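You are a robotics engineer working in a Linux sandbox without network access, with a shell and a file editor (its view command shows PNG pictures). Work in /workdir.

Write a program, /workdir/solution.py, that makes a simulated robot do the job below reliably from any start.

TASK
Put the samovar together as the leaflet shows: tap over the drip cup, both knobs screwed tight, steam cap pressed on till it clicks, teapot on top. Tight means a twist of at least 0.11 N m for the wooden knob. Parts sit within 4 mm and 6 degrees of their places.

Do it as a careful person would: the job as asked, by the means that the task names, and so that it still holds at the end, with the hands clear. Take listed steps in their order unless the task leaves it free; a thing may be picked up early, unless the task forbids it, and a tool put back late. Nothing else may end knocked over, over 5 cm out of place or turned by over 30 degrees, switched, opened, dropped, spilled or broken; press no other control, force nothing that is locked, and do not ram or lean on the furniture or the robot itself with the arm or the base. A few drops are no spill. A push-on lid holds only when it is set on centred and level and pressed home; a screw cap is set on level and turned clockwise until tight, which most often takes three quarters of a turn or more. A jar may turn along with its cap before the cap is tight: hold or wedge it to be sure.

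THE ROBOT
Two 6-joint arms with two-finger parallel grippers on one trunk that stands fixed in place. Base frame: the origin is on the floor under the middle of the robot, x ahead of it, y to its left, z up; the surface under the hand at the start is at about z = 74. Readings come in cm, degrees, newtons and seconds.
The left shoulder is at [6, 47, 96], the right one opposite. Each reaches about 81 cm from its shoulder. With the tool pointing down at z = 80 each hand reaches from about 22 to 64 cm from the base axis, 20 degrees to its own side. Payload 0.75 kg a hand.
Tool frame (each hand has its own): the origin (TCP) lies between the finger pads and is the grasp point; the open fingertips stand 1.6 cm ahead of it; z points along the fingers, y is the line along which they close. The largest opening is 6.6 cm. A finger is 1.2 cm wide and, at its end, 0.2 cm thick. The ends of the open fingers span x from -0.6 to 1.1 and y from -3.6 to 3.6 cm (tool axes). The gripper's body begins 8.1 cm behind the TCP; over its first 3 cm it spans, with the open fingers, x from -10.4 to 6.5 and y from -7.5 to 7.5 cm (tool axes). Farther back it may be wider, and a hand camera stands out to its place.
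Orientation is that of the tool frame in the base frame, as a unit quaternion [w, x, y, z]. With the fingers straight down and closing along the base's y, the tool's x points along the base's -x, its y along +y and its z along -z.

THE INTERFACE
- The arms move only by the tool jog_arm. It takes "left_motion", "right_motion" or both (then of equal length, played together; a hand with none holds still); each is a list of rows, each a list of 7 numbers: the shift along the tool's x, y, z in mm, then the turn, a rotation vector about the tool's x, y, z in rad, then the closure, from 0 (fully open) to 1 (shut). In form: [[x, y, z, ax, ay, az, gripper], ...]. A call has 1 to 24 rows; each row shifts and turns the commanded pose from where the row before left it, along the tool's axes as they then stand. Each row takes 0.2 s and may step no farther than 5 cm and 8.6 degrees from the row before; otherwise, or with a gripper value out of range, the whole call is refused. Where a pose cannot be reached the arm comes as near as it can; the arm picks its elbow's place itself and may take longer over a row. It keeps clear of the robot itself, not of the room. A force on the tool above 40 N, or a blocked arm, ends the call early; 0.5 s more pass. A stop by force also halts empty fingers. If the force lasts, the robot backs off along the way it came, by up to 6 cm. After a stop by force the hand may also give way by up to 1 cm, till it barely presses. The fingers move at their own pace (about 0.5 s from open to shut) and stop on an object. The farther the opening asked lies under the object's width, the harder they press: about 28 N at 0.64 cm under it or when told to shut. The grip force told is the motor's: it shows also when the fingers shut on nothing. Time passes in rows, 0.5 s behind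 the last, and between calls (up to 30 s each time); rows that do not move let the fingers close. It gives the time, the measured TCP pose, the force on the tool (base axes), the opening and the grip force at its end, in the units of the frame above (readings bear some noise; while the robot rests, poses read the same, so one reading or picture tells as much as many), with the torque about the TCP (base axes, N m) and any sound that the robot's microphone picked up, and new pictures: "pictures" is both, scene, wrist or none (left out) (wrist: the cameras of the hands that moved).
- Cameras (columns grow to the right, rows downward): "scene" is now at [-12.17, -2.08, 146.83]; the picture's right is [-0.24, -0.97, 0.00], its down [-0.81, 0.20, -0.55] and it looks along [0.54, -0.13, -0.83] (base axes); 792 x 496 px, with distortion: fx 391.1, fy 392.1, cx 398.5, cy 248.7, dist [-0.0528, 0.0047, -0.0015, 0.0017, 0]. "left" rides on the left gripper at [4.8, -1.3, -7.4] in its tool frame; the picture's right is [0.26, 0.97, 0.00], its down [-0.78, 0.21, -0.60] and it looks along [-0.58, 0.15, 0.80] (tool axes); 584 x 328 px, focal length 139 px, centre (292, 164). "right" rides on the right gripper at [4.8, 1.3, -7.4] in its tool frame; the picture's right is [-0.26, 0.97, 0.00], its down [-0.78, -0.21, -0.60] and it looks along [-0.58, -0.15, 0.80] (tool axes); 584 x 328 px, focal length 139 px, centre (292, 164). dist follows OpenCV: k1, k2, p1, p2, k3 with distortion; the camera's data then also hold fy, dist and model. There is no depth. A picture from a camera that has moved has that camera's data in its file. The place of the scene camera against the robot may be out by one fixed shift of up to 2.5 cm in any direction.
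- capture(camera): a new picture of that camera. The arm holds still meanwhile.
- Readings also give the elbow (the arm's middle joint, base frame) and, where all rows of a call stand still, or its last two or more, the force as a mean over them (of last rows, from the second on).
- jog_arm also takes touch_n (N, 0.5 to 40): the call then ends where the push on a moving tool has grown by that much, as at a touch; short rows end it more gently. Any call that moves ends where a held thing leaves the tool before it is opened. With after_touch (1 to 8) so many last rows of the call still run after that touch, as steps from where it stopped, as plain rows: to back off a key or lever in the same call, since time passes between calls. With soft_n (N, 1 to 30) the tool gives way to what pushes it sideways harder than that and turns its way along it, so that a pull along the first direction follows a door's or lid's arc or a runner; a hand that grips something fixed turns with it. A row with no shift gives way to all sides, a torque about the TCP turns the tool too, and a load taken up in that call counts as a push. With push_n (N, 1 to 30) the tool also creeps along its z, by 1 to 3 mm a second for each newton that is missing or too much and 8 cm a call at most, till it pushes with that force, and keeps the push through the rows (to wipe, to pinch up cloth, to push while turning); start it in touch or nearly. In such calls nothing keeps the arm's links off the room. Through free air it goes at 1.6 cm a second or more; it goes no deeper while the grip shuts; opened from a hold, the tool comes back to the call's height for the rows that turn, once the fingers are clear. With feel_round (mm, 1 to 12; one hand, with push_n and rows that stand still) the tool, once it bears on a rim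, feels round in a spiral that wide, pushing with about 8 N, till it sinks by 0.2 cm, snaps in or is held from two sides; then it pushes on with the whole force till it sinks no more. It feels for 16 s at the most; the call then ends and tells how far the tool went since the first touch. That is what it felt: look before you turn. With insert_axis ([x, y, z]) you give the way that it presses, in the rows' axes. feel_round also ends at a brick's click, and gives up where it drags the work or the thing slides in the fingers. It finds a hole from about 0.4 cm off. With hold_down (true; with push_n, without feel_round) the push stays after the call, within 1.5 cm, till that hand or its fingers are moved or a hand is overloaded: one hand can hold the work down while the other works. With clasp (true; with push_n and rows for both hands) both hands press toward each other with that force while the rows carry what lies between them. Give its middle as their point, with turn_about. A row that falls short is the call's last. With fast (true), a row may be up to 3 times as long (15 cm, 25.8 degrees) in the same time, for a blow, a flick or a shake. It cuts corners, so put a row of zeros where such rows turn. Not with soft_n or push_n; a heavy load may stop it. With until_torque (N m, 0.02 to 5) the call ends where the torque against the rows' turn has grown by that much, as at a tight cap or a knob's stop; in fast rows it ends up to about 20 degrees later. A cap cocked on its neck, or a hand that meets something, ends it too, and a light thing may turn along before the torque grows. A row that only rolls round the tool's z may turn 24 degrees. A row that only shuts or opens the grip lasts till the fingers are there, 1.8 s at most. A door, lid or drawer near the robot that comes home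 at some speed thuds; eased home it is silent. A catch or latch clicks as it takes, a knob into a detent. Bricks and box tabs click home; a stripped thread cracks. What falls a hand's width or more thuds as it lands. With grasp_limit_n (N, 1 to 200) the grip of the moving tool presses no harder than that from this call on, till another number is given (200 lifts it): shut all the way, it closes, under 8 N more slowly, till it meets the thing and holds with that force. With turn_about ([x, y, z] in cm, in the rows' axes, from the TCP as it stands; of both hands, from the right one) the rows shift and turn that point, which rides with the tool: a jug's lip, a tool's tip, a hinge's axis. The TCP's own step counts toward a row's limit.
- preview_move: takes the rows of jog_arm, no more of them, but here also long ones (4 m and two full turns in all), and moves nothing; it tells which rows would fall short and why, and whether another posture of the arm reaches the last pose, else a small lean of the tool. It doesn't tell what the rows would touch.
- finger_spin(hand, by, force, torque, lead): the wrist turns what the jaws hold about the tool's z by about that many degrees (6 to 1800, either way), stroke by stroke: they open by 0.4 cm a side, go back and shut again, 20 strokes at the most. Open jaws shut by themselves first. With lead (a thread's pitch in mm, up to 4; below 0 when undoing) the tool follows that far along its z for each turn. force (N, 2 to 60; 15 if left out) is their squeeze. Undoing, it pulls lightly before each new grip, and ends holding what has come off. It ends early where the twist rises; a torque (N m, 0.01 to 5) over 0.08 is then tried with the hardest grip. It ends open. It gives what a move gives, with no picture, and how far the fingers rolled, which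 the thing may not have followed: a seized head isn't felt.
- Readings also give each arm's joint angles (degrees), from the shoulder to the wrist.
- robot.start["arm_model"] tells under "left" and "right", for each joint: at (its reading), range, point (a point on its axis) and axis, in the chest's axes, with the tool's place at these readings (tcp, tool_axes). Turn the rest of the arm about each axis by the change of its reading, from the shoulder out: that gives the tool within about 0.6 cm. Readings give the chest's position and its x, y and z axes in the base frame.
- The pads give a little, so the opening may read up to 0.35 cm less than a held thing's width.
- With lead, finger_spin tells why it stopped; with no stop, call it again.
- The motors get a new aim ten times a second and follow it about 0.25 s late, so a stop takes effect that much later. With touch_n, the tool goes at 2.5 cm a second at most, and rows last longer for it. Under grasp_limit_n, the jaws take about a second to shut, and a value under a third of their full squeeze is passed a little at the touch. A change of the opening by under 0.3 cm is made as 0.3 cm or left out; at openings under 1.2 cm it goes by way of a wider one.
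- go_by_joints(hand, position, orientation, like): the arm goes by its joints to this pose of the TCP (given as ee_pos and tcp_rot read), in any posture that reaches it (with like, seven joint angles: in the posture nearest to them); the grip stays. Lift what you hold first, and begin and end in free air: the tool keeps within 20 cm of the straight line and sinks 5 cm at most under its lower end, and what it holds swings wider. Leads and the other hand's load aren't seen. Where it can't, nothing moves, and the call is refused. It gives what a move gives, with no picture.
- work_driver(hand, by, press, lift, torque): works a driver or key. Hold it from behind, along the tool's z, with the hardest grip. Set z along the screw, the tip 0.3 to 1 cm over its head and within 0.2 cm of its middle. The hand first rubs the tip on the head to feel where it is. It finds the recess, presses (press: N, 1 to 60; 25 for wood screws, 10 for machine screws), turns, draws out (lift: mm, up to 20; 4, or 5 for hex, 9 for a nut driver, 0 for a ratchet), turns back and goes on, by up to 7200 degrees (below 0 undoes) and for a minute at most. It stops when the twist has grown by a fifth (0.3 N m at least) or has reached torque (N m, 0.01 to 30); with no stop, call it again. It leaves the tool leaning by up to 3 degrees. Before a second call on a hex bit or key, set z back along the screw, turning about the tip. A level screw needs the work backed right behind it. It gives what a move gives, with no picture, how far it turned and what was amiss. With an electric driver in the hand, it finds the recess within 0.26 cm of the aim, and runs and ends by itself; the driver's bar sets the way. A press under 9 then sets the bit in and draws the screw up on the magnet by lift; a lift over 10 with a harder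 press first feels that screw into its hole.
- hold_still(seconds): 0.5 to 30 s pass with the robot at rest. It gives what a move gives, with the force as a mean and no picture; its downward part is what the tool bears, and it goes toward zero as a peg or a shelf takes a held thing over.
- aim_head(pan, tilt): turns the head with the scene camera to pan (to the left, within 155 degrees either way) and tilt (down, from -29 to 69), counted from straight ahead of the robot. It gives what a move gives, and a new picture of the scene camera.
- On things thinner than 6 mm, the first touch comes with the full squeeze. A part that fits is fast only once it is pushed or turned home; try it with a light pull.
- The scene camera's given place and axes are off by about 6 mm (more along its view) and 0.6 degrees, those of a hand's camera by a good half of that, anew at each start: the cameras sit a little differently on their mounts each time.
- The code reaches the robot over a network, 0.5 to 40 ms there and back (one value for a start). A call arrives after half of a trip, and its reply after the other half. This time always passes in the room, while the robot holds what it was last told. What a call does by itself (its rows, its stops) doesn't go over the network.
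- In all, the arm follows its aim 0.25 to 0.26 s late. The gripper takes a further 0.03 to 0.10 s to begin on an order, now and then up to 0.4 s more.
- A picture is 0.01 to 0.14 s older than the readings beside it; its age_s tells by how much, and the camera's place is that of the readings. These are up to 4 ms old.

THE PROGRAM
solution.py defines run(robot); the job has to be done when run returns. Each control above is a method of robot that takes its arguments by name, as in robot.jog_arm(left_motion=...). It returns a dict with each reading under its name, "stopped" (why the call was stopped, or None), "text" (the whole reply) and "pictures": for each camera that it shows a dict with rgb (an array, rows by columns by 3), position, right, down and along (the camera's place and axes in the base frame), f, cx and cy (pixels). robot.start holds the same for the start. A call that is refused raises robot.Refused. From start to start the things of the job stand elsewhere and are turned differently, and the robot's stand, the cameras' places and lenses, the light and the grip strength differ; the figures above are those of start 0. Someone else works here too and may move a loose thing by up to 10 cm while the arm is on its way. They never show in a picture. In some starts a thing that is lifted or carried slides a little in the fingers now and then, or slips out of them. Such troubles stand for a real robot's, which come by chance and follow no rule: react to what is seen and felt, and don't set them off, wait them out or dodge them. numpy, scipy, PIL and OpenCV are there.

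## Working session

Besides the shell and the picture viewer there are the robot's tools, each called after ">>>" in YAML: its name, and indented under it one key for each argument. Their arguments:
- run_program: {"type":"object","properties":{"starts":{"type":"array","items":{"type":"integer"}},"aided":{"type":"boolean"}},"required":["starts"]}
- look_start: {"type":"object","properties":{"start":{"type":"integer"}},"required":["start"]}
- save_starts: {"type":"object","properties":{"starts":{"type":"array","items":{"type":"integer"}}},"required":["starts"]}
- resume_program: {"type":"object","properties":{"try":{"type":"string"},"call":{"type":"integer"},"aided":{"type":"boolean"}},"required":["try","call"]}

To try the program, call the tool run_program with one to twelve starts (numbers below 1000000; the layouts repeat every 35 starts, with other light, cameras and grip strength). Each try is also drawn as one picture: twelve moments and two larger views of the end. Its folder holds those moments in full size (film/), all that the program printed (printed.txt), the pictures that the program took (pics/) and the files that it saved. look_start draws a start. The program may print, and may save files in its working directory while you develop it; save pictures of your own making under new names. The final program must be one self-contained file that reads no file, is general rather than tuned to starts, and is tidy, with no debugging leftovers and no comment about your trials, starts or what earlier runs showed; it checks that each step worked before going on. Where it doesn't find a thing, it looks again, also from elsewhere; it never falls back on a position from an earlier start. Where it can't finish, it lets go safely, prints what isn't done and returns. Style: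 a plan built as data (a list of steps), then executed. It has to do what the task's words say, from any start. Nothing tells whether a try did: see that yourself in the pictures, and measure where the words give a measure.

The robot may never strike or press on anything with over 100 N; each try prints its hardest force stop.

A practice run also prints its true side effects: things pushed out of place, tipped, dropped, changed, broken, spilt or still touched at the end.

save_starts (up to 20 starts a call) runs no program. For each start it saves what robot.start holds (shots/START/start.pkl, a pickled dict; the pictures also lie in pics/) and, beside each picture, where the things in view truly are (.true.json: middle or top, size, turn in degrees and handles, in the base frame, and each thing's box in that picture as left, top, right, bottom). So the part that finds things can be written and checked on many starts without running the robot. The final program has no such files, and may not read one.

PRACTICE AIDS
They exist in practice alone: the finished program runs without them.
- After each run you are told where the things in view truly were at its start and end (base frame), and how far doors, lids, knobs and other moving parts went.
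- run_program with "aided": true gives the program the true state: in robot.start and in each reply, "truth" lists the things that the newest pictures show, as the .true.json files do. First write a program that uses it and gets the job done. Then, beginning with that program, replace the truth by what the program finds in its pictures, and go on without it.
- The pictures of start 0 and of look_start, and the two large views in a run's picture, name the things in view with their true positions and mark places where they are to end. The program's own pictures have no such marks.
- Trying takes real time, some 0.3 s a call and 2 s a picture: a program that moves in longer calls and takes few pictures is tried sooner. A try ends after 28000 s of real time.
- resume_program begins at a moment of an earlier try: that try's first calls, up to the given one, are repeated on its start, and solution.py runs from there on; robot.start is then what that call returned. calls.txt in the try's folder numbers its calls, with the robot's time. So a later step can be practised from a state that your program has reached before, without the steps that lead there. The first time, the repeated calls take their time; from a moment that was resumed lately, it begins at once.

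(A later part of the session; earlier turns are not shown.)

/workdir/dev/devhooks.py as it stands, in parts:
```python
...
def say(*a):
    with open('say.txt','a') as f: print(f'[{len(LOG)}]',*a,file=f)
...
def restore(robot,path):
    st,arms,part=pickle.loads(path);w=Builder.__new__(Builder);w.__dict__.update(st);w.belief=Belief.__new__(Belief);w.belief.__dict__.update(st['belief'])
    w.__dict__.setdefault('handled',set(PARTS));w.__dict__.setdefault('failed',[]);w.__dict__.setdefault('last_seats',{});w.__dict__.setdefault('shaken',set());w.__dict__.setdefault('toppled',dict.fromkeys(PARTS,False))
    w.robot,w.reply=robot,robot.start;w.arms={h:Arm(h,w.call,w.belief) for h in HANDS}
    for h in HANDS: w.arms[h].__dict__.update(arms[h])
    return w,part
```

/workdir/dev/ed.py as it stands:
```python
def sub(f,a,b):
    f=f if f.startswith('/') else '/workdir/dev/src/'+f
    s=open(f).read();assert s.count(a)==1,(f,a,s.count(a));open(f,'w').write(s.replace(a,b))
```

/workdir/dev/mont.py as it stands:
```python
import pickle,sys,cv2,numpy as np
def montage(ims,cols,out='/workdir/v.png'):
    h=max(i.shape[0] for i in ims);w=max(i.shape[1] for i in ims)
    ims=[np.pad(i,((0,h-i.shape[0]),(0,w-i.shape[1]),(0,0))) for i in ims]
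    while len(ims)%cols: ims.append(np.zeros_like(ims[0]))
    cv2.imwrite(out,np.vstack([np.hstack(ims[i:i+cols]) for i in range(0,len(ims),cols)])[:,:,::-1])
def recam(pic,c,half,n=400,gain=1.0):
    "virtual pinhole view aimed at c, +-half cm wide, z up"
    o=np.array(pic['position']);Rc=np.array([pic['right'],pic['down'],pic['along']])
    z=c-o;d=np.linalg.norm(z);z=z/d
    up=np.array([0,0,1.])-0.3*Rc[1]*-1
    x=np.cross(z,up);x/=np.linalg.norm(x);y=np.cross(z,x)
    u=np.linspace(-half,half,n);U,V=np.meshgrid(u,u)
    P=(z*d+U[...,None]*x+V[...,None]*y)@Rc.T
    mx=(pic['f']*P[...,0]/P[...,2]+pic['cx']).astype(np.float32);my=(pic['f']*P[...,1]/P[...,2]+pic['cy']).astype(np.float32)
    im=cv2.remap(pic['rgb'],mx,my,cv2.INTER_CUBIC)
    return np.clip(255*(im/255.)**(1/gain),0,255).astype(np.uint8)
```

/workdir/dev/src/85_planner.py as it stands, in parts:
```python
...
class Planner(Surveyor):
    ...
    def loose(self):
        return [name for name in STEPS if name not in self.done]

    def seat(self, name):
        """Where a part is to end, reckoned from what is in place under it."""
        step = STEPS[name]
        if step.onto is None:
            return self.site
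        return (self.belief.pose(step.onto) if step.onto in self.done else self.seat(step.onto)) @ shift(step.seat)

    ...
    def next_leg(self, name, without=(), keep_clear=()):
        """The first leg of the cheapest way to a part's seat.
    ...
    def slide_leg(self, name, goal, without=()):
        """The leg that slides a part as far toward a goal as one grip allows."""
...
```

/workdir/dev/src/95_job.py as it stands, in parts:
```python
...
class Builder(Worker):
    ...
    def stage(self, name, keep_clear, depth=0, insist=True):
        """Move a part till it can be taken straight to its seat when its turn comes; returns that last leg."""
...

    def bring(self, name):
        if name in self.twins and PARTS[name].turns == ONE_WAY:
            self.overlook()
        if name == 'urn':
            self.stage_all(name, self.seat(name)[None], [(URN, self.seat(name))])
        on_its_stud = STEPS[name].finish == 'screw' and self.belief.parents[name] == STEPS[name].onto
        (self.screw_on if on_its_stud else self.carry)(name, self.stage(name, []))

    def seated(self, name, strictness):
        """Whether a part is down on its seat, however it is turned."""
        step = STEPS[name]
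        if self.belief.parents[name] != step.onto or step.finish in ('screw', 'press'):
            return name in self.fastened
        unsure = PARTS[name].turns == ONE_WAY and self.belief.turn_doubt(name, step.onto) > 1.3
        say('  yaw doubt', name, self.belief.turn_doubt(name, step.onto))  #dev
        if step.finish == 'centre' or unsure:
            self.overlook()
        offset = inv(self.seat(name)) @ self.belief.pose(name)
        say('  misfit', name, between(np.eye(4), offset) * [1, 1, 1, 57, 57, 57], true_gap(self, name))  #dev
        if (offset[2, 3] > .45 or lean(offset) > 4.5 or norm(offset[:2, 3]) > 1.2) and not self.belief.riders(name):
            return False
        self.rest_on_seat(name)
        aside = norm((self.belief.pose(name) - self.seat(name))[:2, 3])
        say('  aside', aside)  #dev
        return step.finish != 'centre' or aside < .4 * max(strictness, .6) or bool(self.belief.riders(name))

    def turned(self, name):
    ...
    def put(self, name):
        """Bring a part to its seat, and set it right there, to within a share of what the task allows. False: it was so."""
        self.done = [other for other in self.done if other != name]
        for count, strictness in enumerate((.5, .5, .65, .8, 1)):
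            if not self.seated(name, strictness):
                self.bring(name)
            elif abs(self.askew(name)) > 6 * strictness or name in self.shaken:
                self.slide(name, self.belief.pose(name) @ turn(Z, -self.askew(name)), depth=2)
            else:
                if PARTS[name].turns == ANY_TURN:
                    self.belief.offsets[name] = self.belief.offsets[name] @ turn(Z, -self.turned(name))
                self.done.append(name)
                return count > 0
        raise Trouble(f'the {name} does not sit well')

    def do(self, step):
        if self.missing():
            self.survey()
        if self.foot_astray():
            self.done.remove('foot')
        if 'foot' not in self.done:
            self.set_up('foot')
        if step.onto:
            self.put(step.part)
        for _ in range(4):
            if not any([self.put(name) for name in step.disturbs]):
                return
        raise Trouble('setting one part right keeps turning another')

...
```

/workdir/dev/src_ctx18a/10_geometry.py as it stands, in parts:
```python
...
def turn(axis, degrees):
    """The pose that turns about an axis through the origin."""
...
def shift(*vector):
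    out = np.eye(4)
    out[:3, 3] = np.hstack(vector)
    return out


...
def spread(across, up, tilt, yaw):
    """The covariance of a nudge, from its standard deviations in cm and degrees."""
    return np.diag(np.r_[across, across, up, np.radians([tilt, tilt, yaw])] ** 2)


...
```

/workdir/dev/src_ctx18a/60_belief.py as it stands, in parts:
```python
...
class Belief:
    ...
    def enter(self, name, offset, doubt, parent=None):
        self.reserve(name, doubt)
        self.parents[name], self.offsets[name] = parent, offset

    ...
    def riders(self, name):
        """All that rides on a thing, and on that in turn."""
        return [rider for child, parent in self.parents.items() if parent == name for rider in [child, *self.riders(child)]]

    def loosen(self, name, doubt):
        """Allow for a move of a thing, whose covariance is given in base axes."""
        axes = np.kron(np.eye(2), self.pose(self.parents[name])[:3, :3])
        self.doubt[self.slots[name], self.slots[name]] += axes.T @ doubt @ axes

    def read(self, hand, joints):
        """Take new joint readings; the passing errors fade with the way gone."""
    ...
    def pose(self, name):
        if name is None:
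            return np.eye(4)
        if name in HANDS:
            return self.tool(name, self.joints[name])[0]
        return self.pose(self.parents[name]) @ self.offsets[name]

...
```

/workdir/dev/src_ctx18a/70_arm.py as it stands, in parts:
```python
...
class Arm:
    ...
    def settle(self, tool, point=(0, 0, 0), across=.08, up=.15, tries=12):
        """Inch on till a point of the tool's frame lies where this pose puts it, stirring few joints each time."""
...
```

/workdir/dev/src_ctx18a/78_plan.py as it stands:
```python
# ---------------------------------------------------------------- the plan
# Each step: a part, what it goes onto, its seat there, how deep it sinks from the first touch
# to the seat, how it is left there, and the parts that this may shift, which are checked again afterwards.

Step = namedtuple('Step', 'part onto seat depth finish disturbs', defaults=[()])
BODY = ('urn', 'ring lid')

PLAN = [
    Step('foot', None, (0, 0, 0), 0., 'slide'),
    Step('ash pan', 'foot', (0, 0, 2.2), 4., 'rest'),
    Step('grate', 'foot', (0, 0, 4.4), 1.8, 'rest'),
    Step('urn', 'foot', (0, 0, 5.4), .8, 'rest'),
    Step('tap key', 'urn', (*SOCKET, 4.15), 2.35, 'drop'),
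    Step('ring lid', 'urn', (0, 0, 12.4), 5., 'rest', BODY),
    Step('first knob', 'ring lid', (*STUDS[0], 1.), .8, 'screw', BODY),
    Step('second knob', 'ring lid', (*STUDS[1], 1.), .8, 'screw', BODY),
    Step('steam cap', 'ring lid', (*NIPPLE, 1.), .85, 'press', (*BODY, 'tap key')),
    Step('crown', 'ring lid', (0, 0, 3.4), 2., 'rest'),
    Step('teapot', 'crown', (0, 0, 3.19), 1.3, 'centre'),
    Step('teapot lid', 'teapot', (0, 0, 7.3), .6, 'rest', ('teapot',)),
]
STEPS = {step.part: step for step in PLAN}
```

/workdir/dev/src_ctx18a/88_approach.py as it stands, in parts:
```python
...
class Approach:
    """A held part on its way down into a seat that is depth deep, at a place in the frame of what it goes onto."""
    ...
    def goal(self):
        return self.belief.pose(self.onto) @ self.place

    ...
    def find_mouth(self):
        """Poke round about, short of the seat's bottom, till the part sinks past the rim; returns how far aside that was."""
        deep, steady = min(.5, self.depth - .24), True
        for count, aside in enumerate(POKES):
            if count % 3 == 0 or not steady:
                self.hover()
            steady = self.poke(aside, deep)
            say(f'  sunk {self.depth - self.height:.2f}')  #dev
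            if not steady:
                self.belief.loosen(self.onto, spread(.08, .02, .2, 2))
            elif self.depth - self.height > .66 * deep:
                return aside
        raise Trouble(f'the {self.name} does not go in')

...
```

```bash
cd /workdir/dev; cat lib.py | head -60; cat devhooks.py | head -80
```

```text
import glob,sys
for f in sorted(glob.glob('/workdir/dev/src/*.py'))+['/workdir/dev/devhooks.py']: exec(compile(open(f).read(),f,'exec'))
from mont import montage
def say(*a): pass
SH={n:(KNOB if n=='knob' else PARTS[n].shape) for n in TN.values()}
def load(run):
    d=glob.glob(f'/workdir/runs/{run}*')[0];return pickle.load(open(d+'/log.pkl','rb'))
def mask(p,tool,w):
    for hull, side in itertools.product(FINGER_HULLS, (1, -1)):
        c=apply(tool,(np.array(hull)+Y*w/2)*[1,side,1]);cv2.fillConvexPoly(p.free,cv2.convexHull(np.clip(p.project(c),-3e3,3e3).astype(np.int32)),0)
    p.free=cv2.erode(p.free,np.ones((5,5)));p.free[285:]=0
def truecam(r,h,P0,mount,skip=()):
    p=Picture(r['pictures'][h],P0.copy());mask(p,P0@inv(mount),r[h+'_width'])
    A=[(SH[TN[t['name']]],tpose(t),t) for t in r['truth'] if t['name'] in TN]
    T=[(s,g) for s,g,t in A if t['tilt'] in (0,92) and norm(g[:3,3]-P0[:3,3])<60 and TN[t['name']] not in skip]
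    def marks():
        L=[placed_marks(p,s,g,[(a,b) for a,b,_ in A if b is not g]) for s,g in T];return [np.concatenate(x) for x in zip(*L)]
    if not T or len(marks()[0])<60: return None
    for reach,blur in ((9,2.5),(7,2.),(5,1.5),(4,1.5),(3,1.),(2,.7),(1.5,.7),(1.5,.7)):
        P,px,nr,ti=marks();off,pl=edge_offsets(p,px,nr,ti,reach,blur);J=-pixel_slopes(p,P,nr,p.pose[:3,3]);e=off*.4
        for _ in range(5):
            w=pl/(1+(e/(.3*reach))**2)**2;H=J.T*w@J+np.diag([1,1,1,300,300,300]);d=np.linalg.solve(H,J.T*w@off);e=off-J@d
        p.pose=nudge(p.pose,d)
    return p.pose,(pl*np.exp(-(e/.8)**2)).mean(),len(P),H
def mounts(LOGV,start):
    r=pickle.load(open(f'/workdir/shots/{start%35}/start.pkl','rb'))
    M={}
    for i,name,camera,cp,pose,_,_,_ in LOGV:
        if name in HANDS: M[name]=inv(pose)@cp
    return M
import pickle,sys,traceback
np.set_printoptions(precision=2,suppress=True,linewidth=200)
LOG=[];VIEWS=[];TRUTH={}
TN={'samovar foot':'foot','ash pan':'ash pan','iron grate':'grate','samovar urn':'urn','tap key':'tap key','ring lid':'ring lid','wooden knob':'knob','steam cap':'steam cap','samovar crown':'crown','small teapot':'teapot','small teapot lid':'teapot lid','key block':'key block'}
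TOFF={'foot':[0,5.9,0],'urn':[0,3.8,0],'teapot':[-.045,0,0]}
TH={'foot':6.2,'ash pan':2,'grate':2.8,'urn':17.8,'tap key':6.3,'ring lid':3.4,'knob':3.6,'steam cap':2.1,'crown':4.5,'teapot':7.9,'teapot lid':3.3,'key block':2.2}
def say(*a):
    with open('say.txt','a') as f: print(f'[{len(LOG)}]',*a,file=f)
def tpose(t):
    n=TN[t['name']]
    if t['tilt']>45: return shift(t['centre'])@turn(Z,t['yaw'])@turn(Y,t['tilt'])@shift(0,0,-TH[n]/2)
    return shift(t['centre'])@turn(Z,t['yaw'])@shift(TOFF.get(n,[0,0,0]))@shift(0,0,-TH[n]/2)
def record(rig,control,arguments):
    r=rig.reply;LOG.append((control,arguments if control!='jog_arm' else None,{**{k:v for k,v in r.items() if k!='arm_model'},'aims':{h:a.aim for h,a in getattr(rig,'arms',{}).items()}}))
    if r['stopped']: say('STOPPED',control,r['stopped'])
    for l in r['text'].split('\n'):
        if 'sound' in l or 'hear' in l or 'microphone' in l: say('SOUND',l)
def record_shot(rig,shot):
    rig.reply={**rig.reply,**shot};record(rig,'capture',None)
def true_of(rig,name):
    n='knob' if 'knob' in name else name
    c=[t for t in rig.reply.get('truth',[]) if TN.get(t['name'])==n]
    if c: return min(c,key=lambda t:norm(tpose(t)[:3,3]-rig.belief.pose(name)[:3,3]))
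def overlay(p,shape,pose,n=300,screens=()):
    half=max(shape.radius,shape.height/2)*1.15+.8
    c=pose[:3,3]+pose[:3,2]*shape.height*.6;o=p.pose[:3,3]
    z=unit(c-o);d=norm(c-o);x=unit(np.cross(p.pose[:3,1],z));y=np.cross(z,x)
    u=np.linspace(-half,half,n);U,V=np.meshgrid(u,u)
    im=cv2.remap(p.rgb,p.project(c+U[...,None]*x+V[...,None]*y).astype(np.float32),None,cv2.INTER_CUBIC)
    im=np.clip(255*(np.maximum(im,0)/255)**.75,0,255).astype(np.uint8)
    P,px,nr,ti=placed_marks(p,shape,pose,screens)
    if len(P):
        off,pl=edge_offsets(p,px,nr,ti,1.5,.7)
        for Q,a,b in zip(P-o,off,pl):
            uv=(np.array([Q@x,Q@y])/(Q@z)*d/half+1)*(n-1)/2
            cv2.circle(im,tuple(np.rint(np.clip(uv,-999,999)*4).astype(int)),5,(0,0,255) if b>.3 and abs(a)<.7 else (255,0,0),-1,cv2.LINE_AA,2)
    return im
def trace_spot(rig,picture,camera,name,shape,screens,pose,step,share,seen,count,surprise,good):
    t=true_of(rig,name) if name not in HANDS else None
    d=norm(pose[:3,3]-picture.pose[:3,3])
    say('    spot',name.ljust(11),'ok ' if good else 'BAD',f'd{d:.0f} sh{share:.2f} n{seen}/{count} sur{surprise:.1f}',step[:3],np.degrees(step[3:]).round(1),'' if t is None else f"true-fit {tpose(t)[:3,3]-pose[:3,3]} yaw {wrap(t['yaw']-heading(pose[:3,0])):.0f} tilt {t['tilt']}")
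    VIEWS.append((len(LOG),name,camera,picture.pose.copy(),pose.copy(),[(n,rig.belief.pose(n)) for n in rig.known if n!=name],good,share))
def dump():
    pickle.dump((LOG,VIEWS),open('log.pkl','wb'))
def true_gap(w,name):
    t=true_of(w,name)
    if not t: return ''
    return f"TRUE z {t['foot_top_z']} c {t['centre']} tilt {t['tilt']} yaw {t['yaw']} belief-err {w.belief.pose(name)[:3,3]-tpose(t)[:3,3]}"
def checkpoint(w,step):
    say('STEP',step.part,'t',w.reply['time'])
    st={k:v for k,v in w.__dict__.items() if k not in ('robot','arms','reply')}
    arms={h:{k:v for k,v in a.__dict__.items() if k not in ('call','belief')} for h,a in w.arms.items()}
    with open(f'ck{len(LOG)}.pkl','wb') as f: pickle.dump(({**st,'belief':w.belief.__dict__,'held':None},arms,step.part),f)
def restore(robot,path):
    st,arms,part=pickle.loads(path);w=Builder.__new__(Builder);w.__dict__.update(st);w.belief=Belief.__new__(Belief);w.belief.__dict__.update(st['belief'])
    w.__dict__.setdefault('handled',set(PARTS));w.__dict__.setdefault('failed',[]);w.__dict__.setdefault('last_seats',{});w.__dict__.setdefault('shaken',set());w.__dict__.setdefault('toppled',dict.fromkeys(PARTS,False))
    w.robot,w.reply=robot,robot.start;w.arms={h:Arm(h,w.call,w.belief) for h in HANDS}
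    for h in HANDS: w.arms[h].__dict__.update(arms[h])
    return w,part
```

```bash
cd /workdir/dev; for d in ../runs/0{57,60,62}_*; do echo "== ${d##*/}"; awk '/STEP teapot lid/{f=1} /misfit teapot \[/||(f&&/poke|  aside/){print}' $d/say.txt | sed 's/\[ */[/g; s/  */ /g; s/ \]/]/g; s/TRUE z \[[^]]*\]/T/' | grep -v "aside" | sed -E 's/(\[[-0-9. ]+\]) T/T/' | cut -c1-120; done | head -150
```

```text
== 057_start236
== 057_start237
== 057_start247
[800] misfit teapot T c [37.7, 0.5, 102.3] tilt 0 yaw -88.0 belief-err [-0.06 -0.09 0.03]
[831] poke True [-0.03 0.09 0.17 0.02 -0.07 0.08] T c [37.7, 0.6, 107.4] tilt 1 yaw 69.0 belief-err [-0.07 -0.03 0.07]
[838] misfit teapot T c [37.7, 0.5, 102.3] tilt 0 yaw -88.0 belief-err [-0.07 -0.09 0.]
== 057_start248
[950] misfit teapot T c [36.2, 2.0, 102.3] tilt 0 yaw -113.0 belief-err [-0.19 -0.26 0.02]
[1003] misfit teapot T c [36.5, 2.0, 102.3] tilt 0 yaw -114.0 belief-err [-0.19 -0.06 0.03]
[1026] poke True [0.06 0.06 0.22 0.21 -0.06 0.29] T c [36.5, 2.1, 107.4] tilt 1 yaw 10.0 belief-err [-0.07 -0.17 0.14]
[1034] misfit teapot T c [36.5, 2.0, 102.3] tilt 0 yaw -114.0 belief-err [-0.16 -0.1 -0.01]
== 057_start249
[844] misfit teapot T c [30.4, 6.1, 102.3] tilt 0 yaw -35.0 belief-err [0.06 -0.05 -0.02]
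[874] poke True [0.11 0.11 0.12 -0.18 -0.3 -0.03] T c [30.4, 6.3, 107.3] tilt 1 yaw -80.0 belief-err [0.09 -0.08 0.12]
[881] misfit teapot T c [30.4, 6.2, 102.3] tilt 0 yaw -35.0 belief-err [-0. -0.19 0.02]
== 057_start250
== 057_start251
[866] misfit teapot T c [38.4, 2.1, 102.3] tilt 0 yaw -102.0 belief-err [-0.27 -0.2 -0.04]
[888] poke True [-0.06 0.01 0.21 -0.04 0.21 0.16] T c [38.4, 2.1, 107.3] tilt 0 yaw -124.0 belief-err [-0.23 -0.1 0.15]
[895] misfit teapot T c [38.4, 2.1, 102.3] tilt 0 yaw -102.0 belief-err [-0.23 -0.16 -0.07]
== 057_start252
[764] misfit teapot T c [36.8, 1.6, 102.3] tilt 0 yaw -82.0 belief-err [-0.32 0.07 0.07]
[796] poke True [0.1 -0.01 0.16 -0.69 0.24 -0.17] T c [36.8, 1.6, 107.4] tilt 1 yaw -77.0 belief-err [-0.22 0.09 0.07]
[803] misfit teapot T c [36.8, 1.6, 102.3] tilt 0 yaw -82.0 belief-err [-0.3 0.04 0.]
== 057_start253
[1131] misfit teapot T c [39.2, 9.5, 102.3] tilt 0 yaw 91.0 belief-err [-0.53 0.3 0.01]
[1160] poke True [0.12 0.12 0.14 -0.07 0.2 -0.17] T c [39.2, 9.6, 107.3] tilt 1 yaw -42.0 belief-err [-0.36 0.33 0.09]
[1167] misfit teapot T c [39.2, 9.5, 102.3] tilt 0 yaw 91.0 belief-err [-0.52 0.29 -0.04]
== 057_start254
[918] misfit teapot T c [36.5, 1.4, 102.3] tilt 0 yaw -89.0 belief-err [0.21 -0.29 0.09]
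[942] poke True [-0. -0.02 0.06 0.4 -0.06 0.02] T c [36.5, 1.5, 107.3] tilt 0 yaw -9.0 belief-err [0.32 -0.31 0.08]
[948] misfit teapot T c [36.5, 1.4, 102.3] tilt 0 yaw -89.0 belief-err [0.25 -0.23 0.02]
== 057_start255
[841] misfit teapot T c [36.6, 1.5, 102.3] tilt 0 yaw -96.0 belief-err [-0.05 0.25 0.1]
[866] poke True [0.07 0.09 0.21 0.04 0.03 0.01] T c [36.6, 1.5, 107.5] tilt 1 yaw -178.0 belief-err [0.12 0.4 0.03]
[873] misfit teapot T c [36.6, 1.5, 102.3] tilt 0 yaw -96.0 belief-err [0.02 0.22 0.02]
== 057_start256
[883] misfit teapot T c [36.6, 2.4, 102.3] tilt 0 yaw -92.0 belief-err [0.05 -0.22 -0.04]
[913] poke True [-0.03 -0.03 0.06 -0.61 0.23 0.31] T c [36.6, 2.4, 107.3] tilt 0 yaw 99.0 belief-err [0.01 -0.19 0.03]
[920] misfit teapot T c [36.6, 2.4, 102.3] tilt 0 yaw -92.0 belief-err [0.03 -0.24 -0.03]
== 060_start267
[802] misfit teapot T c [38.0, -0.1, 102.3] tilt 0 yaw -90.0 belief-err [0.51 -0.15 0.03]
[838] misfit teapot T c [38.0, -0.4, 102.3] tilt 0 yaw -90.0 belief-err [0.34 -0.07 0.08]
[863] poke True [0. 0.02 0.2 -0.45 0. 0.04] T c [38.1, -0.3, 107.4] tilt 0 yaw 165.0 belief-err [0.35 -0.09 0.09]
[871] misfit teapot T c [38.0, -0.3, 102.3] tilt 0 yaw -90.0 belief-err [0.46 -0.17 0.01]
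== 060_start268
[915] misfit teapot T c [37.1, 0.4, 102.3] tilt 0 yaw -92.0 belief-err [0.43 -0.28 -0.]
[940] poke True [0.09 0.04 0.17 -0.5 -0.3 -0.21] T c [37.2, 0.4, 107.4] tilt 1 yaw -75.0 belief-err [0.35 -0.17 0.06]
[947] misfit teapot T c [37.1, 0.4, 102.3] tilt 0 yaw -92.0 belief-err [0.4 -0.29 -0.02]
== 060_start269
[863] misfit teapot T c [28.1, 4.4, 102.3] tilt 0 yaw 62.0 belief-err [-0.41 -0.07 0.07]
[892] poke True [0.01 0. 0.13 -0.4 0.35 -0.04] T c [28.0, 4.4, 107.3] tilt 2 yaw -67.0 belief-err [-0.29 -0.1 0.17]
[899] misfit teapot T c [28.1, 4.4, 102.3] tilt 0 yaw 62.0 belief-err [-0.39 -0.08 0.04]
== 060_start270
[809] misfit teapot T c [36.7, 1.7, 102.3] tilt 0 yaw -91.0 belief-err [0.31 -0.17 0.01]
[835] poke True [-0.03 0.13 0.03 -0.18 0.37 -0.11] T c [36.7, 1.8, 107.3] tilt 1 yaw 40.0 belief-err [0.27 -0.07 0.01]
[842] misfit teapot T c [36.7, 1.7, 102.3] tilt 0 yaw -91.0 belief-err [0.3 -0.17 -0.02]
== 060_start271
== 060_start272
[847] misfit teapot T c [36.8, 1.8, 102.3] tilt 0 yaw -74.0 belief-err [-0.02 -0.03 0.08]
[872] poke True [0.1 0.03 0.22 -0.35 0.77 -0.33] T c [36.9, 1.9, 107.4] tilt 1 yaw -3.0 belief-err [0.02 -0.04 0.14]
[879] misfit teapot T c [36.8, 1.8, 102.3] tilt 0 yaw -74.0 belief-err [-0.03 -0.06 0.02]
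== 060_start273
[839] misfit teapot T c [36.3, 3.9, 102.3] tilt 0 yaw -120.0 belief-err [-0.34 -0.4 -0.]
[864] poke True [0.08 0.08 0.21 -0.09 -0.16 0.04] T c [36.4, 4.0, 107.4] tilt 0 yaw -73.0 belief-err [-0.33 -0.38 0.1]
[871] misfit teapot T c [36.3, 3.9, 102.3] tilt 0 yaw -120.0 belief-err [-0.35 -0.39 -0.01]
== 060_start274
[857] misfit teapot T c [28.5, 4.1, 102.3] tilt 0 yaw 91.0 belief-err [-0.26 0.12 -0.]
[883] poke True [-0.09 -0.04 0.18 -0.63 0.62 -0.21] T c [28.4, 4.0, 107.4] tilt 1 yaw 154.0 belief-err [-0.28 0.14 0.07]
[890] misfit teapot T c [28.4, 4.0, 102.3] tilt 0 yaw 92.0 belief-err [-0.23 0.16 -0.02]
== 060_start275
[792] misfit teapot T c [34.0, 6.2, 102.3] tilt 0 yaw -130.0 belief-err [0.29 0.13 0.1]
[834] misfit teapot T c [33.9, 5.7, 102.3] tilt 0 yaw -130.0 belief-err [0.31 0.17 0.1]
[860] poke True [-0.03 0.13 0.16 -0.38 0.17 -0.13] T c [33.7, 5.7, 108.1] tilt 4 yaw -40.0 belief-err [0.57 0.27 -0.59]
[868] misfit teapot T c [33.9, 5.7, 102.3] tilt 0 yaw -130.0 belief-err [0.33 0.16 0.03]
== 060_start276
[972] misfit teapot T c [29.2, 12.8, 102.3] tilt 0 yaw 99.0 belief-err [0.75 -0.53 0.03]
[996] poke True [0.07 -0.05 0.19 0.44 0.52 0.08] T c [29.3, 12.8, 107.3] tilt 2 yaw -59.0 belief-err [0.79 -0.57 0.17]
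[1002] misfit teapot T c [29.2, 12.8, 102.3] tilt 0 yaw 99.0 belief-err [0.79 -0.51 0.]
== 060_start277
[830] misfit teapot T c [33.9, -5.7, 102.3] tilt 0 yaw 14.0 belief-err [0.09 -0.13 0.08]
[856] poke [0. 0.] False T c [34.4, -5.3, 107.9] tilt 3 yaw 92.0 belief-err [-0.19 -0.17 -0.3]
[869] misfit teapot T c [34.0, -5.6, 102.3] tilt 0 yaw 12.0 belief-err [0.07 -0.19 0.01]
== 060_start278
[1020] misfit teapot T c [39.8, 11.9, 102.3] tilt 0 yaw 98.0 belief-err [-0.32 0.07 0.12]
[1051] poke True [0.19 0.1 0.23 0.15 0.41 0.07] T c [40.0, 11.9, 107.4] tilt 3 yaw -43.0 belief-err [-0.22 0.16 0.17]
[1058] misfit teapot T c [39.8, 11.8, 102.3] tilt 0 yaw 98.0 belief-err [-0.27 0.13 0.05]
== 062_start285
[920] misfit teapot T c [37.5, 0.0, 102.3] tilt 0 yaw -86.0 belief-err [0.3 -0.29 -0.08]
[948] poke True [0.01 0.01 0.03 0.28 0.52 0.2] T c [37.5, 0.1, 107.3] tilt 0 yaw -33.0 belief-err [0.28 -0.31 -0.01]
[955] misfit teapot T c [37.5, 0.0, 102.3] tilt 0 yaw -86.0 belief-err [0.24 -0.24 -0.06]
== 062_start286
[796] misfit teapot T c [35.6, 5.8, 102.3] tilt 0 yaw -133.0 belief-err [-0.07 -0.06 -0.06]
[829] poke True [0.12 0.03 0.13 -0.23 -0.15 -0.24] T c [35.8, 5.9, 107.3] tilt 1 yaw -48.0 belief-err [-0.08 -0.08 0.12]
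[836] misfit teapot T c [35.6, 5.8, 102.3] tilt 0 yaw -133.0 belief-err [-0.08 -0.05 -0.]
== 062_start287
== 062_start288
== 062_start289
== 062_start290
[897] misfit teapot T c [37.3, 2.4, 102.3] tilt 0 yaw -110.0 belief-err [-0.15 0.25 0.02]
[923] poke True [0.09 0.19 0.09 0.13 -0.21 0.19] T c [37.4, 2.6, 107.3] tilt 1 yaw 123.0 belief-err [-0.07 0.33 0.07]
[931] misfit teapot T c [37.3, 2.4, 102.3] tilt 0 yaw -111.0 belief-err [-0.09 0.31 -0.03]
== 062_start291
[846] misfit teapot T c [37.6, 0.2, 102.3] tilt 0 yaw -90.0 belief-err [-0.17 -0.14 0.07]
[868] poke True [0.07 0.01 -0.05 -0.37 0.17 -0.11] T c [37.7, 0.3, 107.3] tilt 0 yaw 159.0 belief-err [-0.12 -0.12 -0.06
[876] misfit teapot T c [37.6, 0.2, 102.3] tilt 0 yaw -90.0 belief-err [-0.1 -0.12 -0.01]
== 062_start292
[905] misfit teapot T c [36.4, 3.8, 102.3] tilt 0 yaw -122.0 belief-err [-0.47 0.15 0.06]
[935] poke True [0.06 0.2 0.1 -0.15 0.22 0.13] T c [36.3, 3.8, 108.3] tilt 0 yaw 60.0 belief-err [-0.25 0.4 -0.89]
[943] misfit teapot T c [36.4, 3.8, 102.3] tilt 0 yaw -122.0 belief-err [-0.45 0.17 0.01]
== 062_start293
[805] misfit teapot T c [39.0, 2.3, 102.3] tilt 0 yaw -106.0 belief-err [-0.72 -0.41 0.04]
[833] poke True [-0.13 -0.05 0.22 -0.73 0.47 0.61] T c [38.9, 2.2, 107.3] tilt 1 yaw 172.0 belief-err [-0.64 -0.26 0.23]
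[840] misfit teapot T c [38.9, 2.2, 102.3] tilt 0 yaw -106.0 belief-err [-0.59 -0.28 0.01]
== 062_start294
[876] misfit teapot T c [29.2, 5.9, 102.3] tilt 0 yaw -29.0 belief-err [-0.07 0.33 -0.02]
[903] poke True [0.01 0.02 0.19 0.2 0.3 -0.1] T c [29.1, 5.9, 107.3] tilt 1 yaw 109.0 belief-err [0.05 0.44 0.15]
[909] misfit teapot T c [29.2, 5.9, 102.3] tilt 0 yaw -29.0 belief-err [-0.04 0.39 -0.05]
== 062_start295
[1032] misfit teapot T c [28.4, 2.4, 102.3] tilt 0 yaw 96.0 belief-err [0.19 -0.08 0.06]
[1056] poke True [0.1 0.15 0.16 -0.08 0.39 -0.6] T c [28.4, 2.9, 107.3] tilt 1 yaw 105.0 belief-err [0.43 -0.42 0.17]
[1063] misfit teapot T c [28.4, 2.8, 102.3] tilt 0 yaw 97.0 belief-err [0.3 -0.33 -0.03]
== 062_start296
[870] misfit teapot T c [36.5, 3.6, 102.3] tilt 0 yaw -105.0 belief-err [0.32 0.01 0.02]
[897] poke True [-0.07 0.11 0.23 0.47 0.11 0.22] T c [36.4, 3.7, 107.4] tilt 0 yaw 146.0 belief-err [0.35 0.11 0.14]
[904] misfit teapot T c [36.5, 3.6, 102.3] tilt 0 yaw -105.0 belief-err [0.26 0.02 0.02]
```

```bash
cd /workdir/dev; cp -r src src_ctx19a; cat > e_.py <<'E'
from ed import sub
sub('88_approach.py',"""            say(f'  sunk {self.depth - self.height:.2f}')  #dev
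            if not steady:
""","""            say(f'  sunk {self.depth - self.height:.2f}')  #dev
            if STEPS[self.onto].finish == 'centre':
                self.belief.loosen(self.onto, spread(.17, .02, .2, 1))
            if not steady:
""")
sub('95_job.py',"""        return step.finish != 'centre' or aside < .4 * max(strictness, .6) or bool(self.belief.riders(name))
""","""        return step.finish != 'centre' or aside < .4 * max(strictness, .75 if self.belief.riders(name) else .6)
""")
sub('95_job.py',"""    def bring(self, name):
""","""    def bring(self, name):
        for rider in self.belief.riders(name):
            self.reopen(rider)
            self.stage(rider, [])
""")
sub('95_job.py',"""        self.done = [other for other in self.done if other != name]
        for count""","""        self.reopen(name)
        for count""")
sub('95_job.py',"""            self.done.remove('foot')
""","""            self.reopen('foot')
""")
sub('95_job.py',"""        if step.onto:
            self.put(step.part)
""","""        if step.onto in self.loose():
            self.put(step.onto)
        if step.onto:
            self.put(step.part)
""")
sub('85_planner.py',"""    def seat(self, name):
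""","""    def reopen(self, name):
        self.done = [other for other in self.done if other != name]

    def seat(self, name):
""")
sub('78_plan.py',"""('teapot',)),""","""('teapot', 'teapot lid')),""")
E
python3 e_.py; cat main.py; cat topple.py; cat build.sh; cat /tmp/bash_jobs.1000/935acbddd5ec/rc;  wc -l /tmp/p0 /tmp/p1
```

```text
_run=run
def run(robot):
    try:
        if globals().get('CK'):
            w,part=restore(robot,CK)
            for step in PLAN[list(STEPS).index(part):list(STEPS).index(globals().get('LAST','teapot lid'))+1]:
                if not w.attempt(step): break
            w.withdraw()
        else:
            if globals().get('LAST'): del PLAN[list(STEPS).index(LAST)+1:]
            _run(robot)
    except Exception as e:
        say(traceback.format_exc());print('ERR',repr(e))
    dump()
def _run(robot):
    w=Builder(robot);w.survey();w.choose_site(5);RNG=np.random.default_rng(int(robot.start['left_ee_pos'][0]*100))
    def state(name):
        w.picture('scene');t=true_of(w,name);return len(LOG),t and (t['centre'],t['tilt'],t['yaw'])
    for name in ('teapot','urn','teapot'):
        laid=False
        for tries in range(6):
            try:
                w.recover()
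                if w.missing(): w.survey()
                if not laid and not w.toppled[name]:
                    picks=holding_costs(name,w.belief.pose(name)[None],w.things([name]))[0]
                    P=np.concatenate([placed_at(PLACES[k::6],f) for k,f in enumerate(PARTS[name].falls)])
                    P=P[(gaps_to(name,P,w.things([name]),8)>3)&(w.table_margins(apply(P,shape_balls(PARTS[name].shape)[:,:3]))>5)]
                    if not len(P): print('no room',name);break
                    c=(holding_costs(name,P)[:,0]+picks[0]+carrying_costs(name,P,w.belief.pose(name)[None])).min(1);P=P[np.argsort(c+RNG.uniform(0,4,len(c)))[:10]]
                    puts=holding_costs(name,P,w.things([name]));c=puts[:,0]+picks[0]+carrying_costs(name,P,w.belief.pose(name)[None])
                    if np.isinf(c.min()): print('cannot lay',name);break
                    r=np.flatnonzero(np.isfinite(c.min(1)))[0];leg=make_leg(name,0,c[r].argmin(),picks,puts[r],P[r],False)
                    w.grasp(name,leg);w.lift(name,leg);arm=w.arms[leg.hand]
                    w.go(leg.hand,w.belief.readings_for(leg.hand,raised(leg.goal@leg.grip,3)));arm.glide(raised(leg.goal@leg.grip,.8))
                    laid=True;arm.set_fingers(6.6);w.held=None;w.belief.loads[leg.hand]=0;arm.bear(0);w.forget(name)
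                    arm.glide(raised(arm.tool,8),free=False);w.park(leg.hand);print('LAID',name,state(name));say('LAID',name)
                    w.survey()
                print(' believed',round(lean(w.belief.pose(name))));leg=w.stage(name,[]);w.overlook();print('STOOD',name,state(name),round(heading(w.belief.pose(name)[:3,0])))
                break
            except Trouble as e:
                say('TROUBLE',e);print(len(LOG),e)
        else: return
#!/bin/bash
# dev build: all modules + hooks + optional experiment file
cd /workdir/dev
{ for f in src/*.py; do cat $f; echo; echo; done; cat devhooks.py; [ -n "$1" ] && cat "$@"; } > /workdir/solution.py
python3 -c "import ast;ast.parse(open('/workdir/solution.py').read())"
  36 /tmp/p0
  36 /tmp/p1
  72 totalcat: /tmp/bash_jobs.1000/935acbddd5ec/rc: No such file or directory
```

```bash
cd /workdir/dev; cat > tq8.py <<'E'
exec(open('lib.py').read())
class R: start={}; 
import glob
for d in sorted(glob.glob('/workdir/runs/062_start29[0-6]')):
    ck=sorted(glob.glob(d+'/ck*.pkl'),key=lambda f:int(f.split('ck')[-1][:-4]))[-1]
    w,part=restore(R,open(ck,'rb').read())
    w.belief.enter('teapot lid',shift(STEPS['teapot lid'].seat),spread(.1,.1,1,1),'teapot')
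    w.reopen('teapot')
    leg=w.slide_leg('teapot',w.belief.pose('teapot')@turn(Z,4))
    l2=w.next_leg('teapot lid')
    print(d[-3:],part,leg.cost,l2.cost,l2.final,l2.hand,None if l2.goal is None else l2.goal[:3,3])
E
python3 tq8.py
```

```text
290 teapot lid 1.5121526269766294 7.114036709453513 False left [48.74 35.96 74.  ]
291 teapot lid 1.6088003004091238 7.253560290566217 False left [46.56 27.8  74.  ]
292 teapot lid 1.4569320939643744 6.475274932706961 False left [57.48 20.61 74.  ]
293 teapot lid 1.593308233727763 7.290870696476027 False left [59.86 24.89 74.  ]
294 teapot lid 1.3849174700928149 5.977116058368165 False left [51.74 22.25 74.  ]
295 teapot lid 1.430662786585211 6.326401263945372 False left [54.37 16.82 74.  ]
296 teapot lid 1.4764192407352206 6.570600983921123 False left [57.48 20.61 74.  ]
```

```bash
cd /workdir/dev; cat > shove.py <<'E'
_sd=Approach.set_down;SHOVED=[]
def set_down(self,height,centred):
    _sd(self,height,centred)
    if self.name=='teapot lid' and self.onto and not SHOVED and int(self.rig.robot.start['left_ee_pos'][0]*100)%2==0:
        SHOVED.append(1);a=int(self.rig.robot.start['left_ee_pos'][1]*10000)%360
        before=self.belief.pose(self.name)
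        self.arm.settle(shift(turn(Z,a)[:3,0]*.6)@self.arm.tool,across=.1,up=.1,tries=4)
        self.belief.offsets[self.name]=inv(self.arm.tool)@before
        say('SHOVED',a);print('SHOVED',a)
Approach.set_down=set_down
E
./build.sh main.py shove.py
sleep 200; cat /tmp/bash_jobs.1000/935acbddd5ec/rc; cat /tmp/p0 /tmp/p1 | grep -c OK;  cat /tmp/p0 /tmp/p1 | grep -E "FAIL|missing|: " | cut -c1-300
```

```text
93
54 missing ['key block']
78 8 FAIL 9 ring lid[ 7. -6.]->[ 76. -18.] [44. 22.]  panR~ knobL~ knobL~ knobR~ rownR~ apotR~ slide-foot urn: no way leads the ring lid to its seat
19 missing ['key block']
89 missing ['key block']cat: /tmp/bash_jobs.1000/935acbddd5ec/rc: No such file or directory
```

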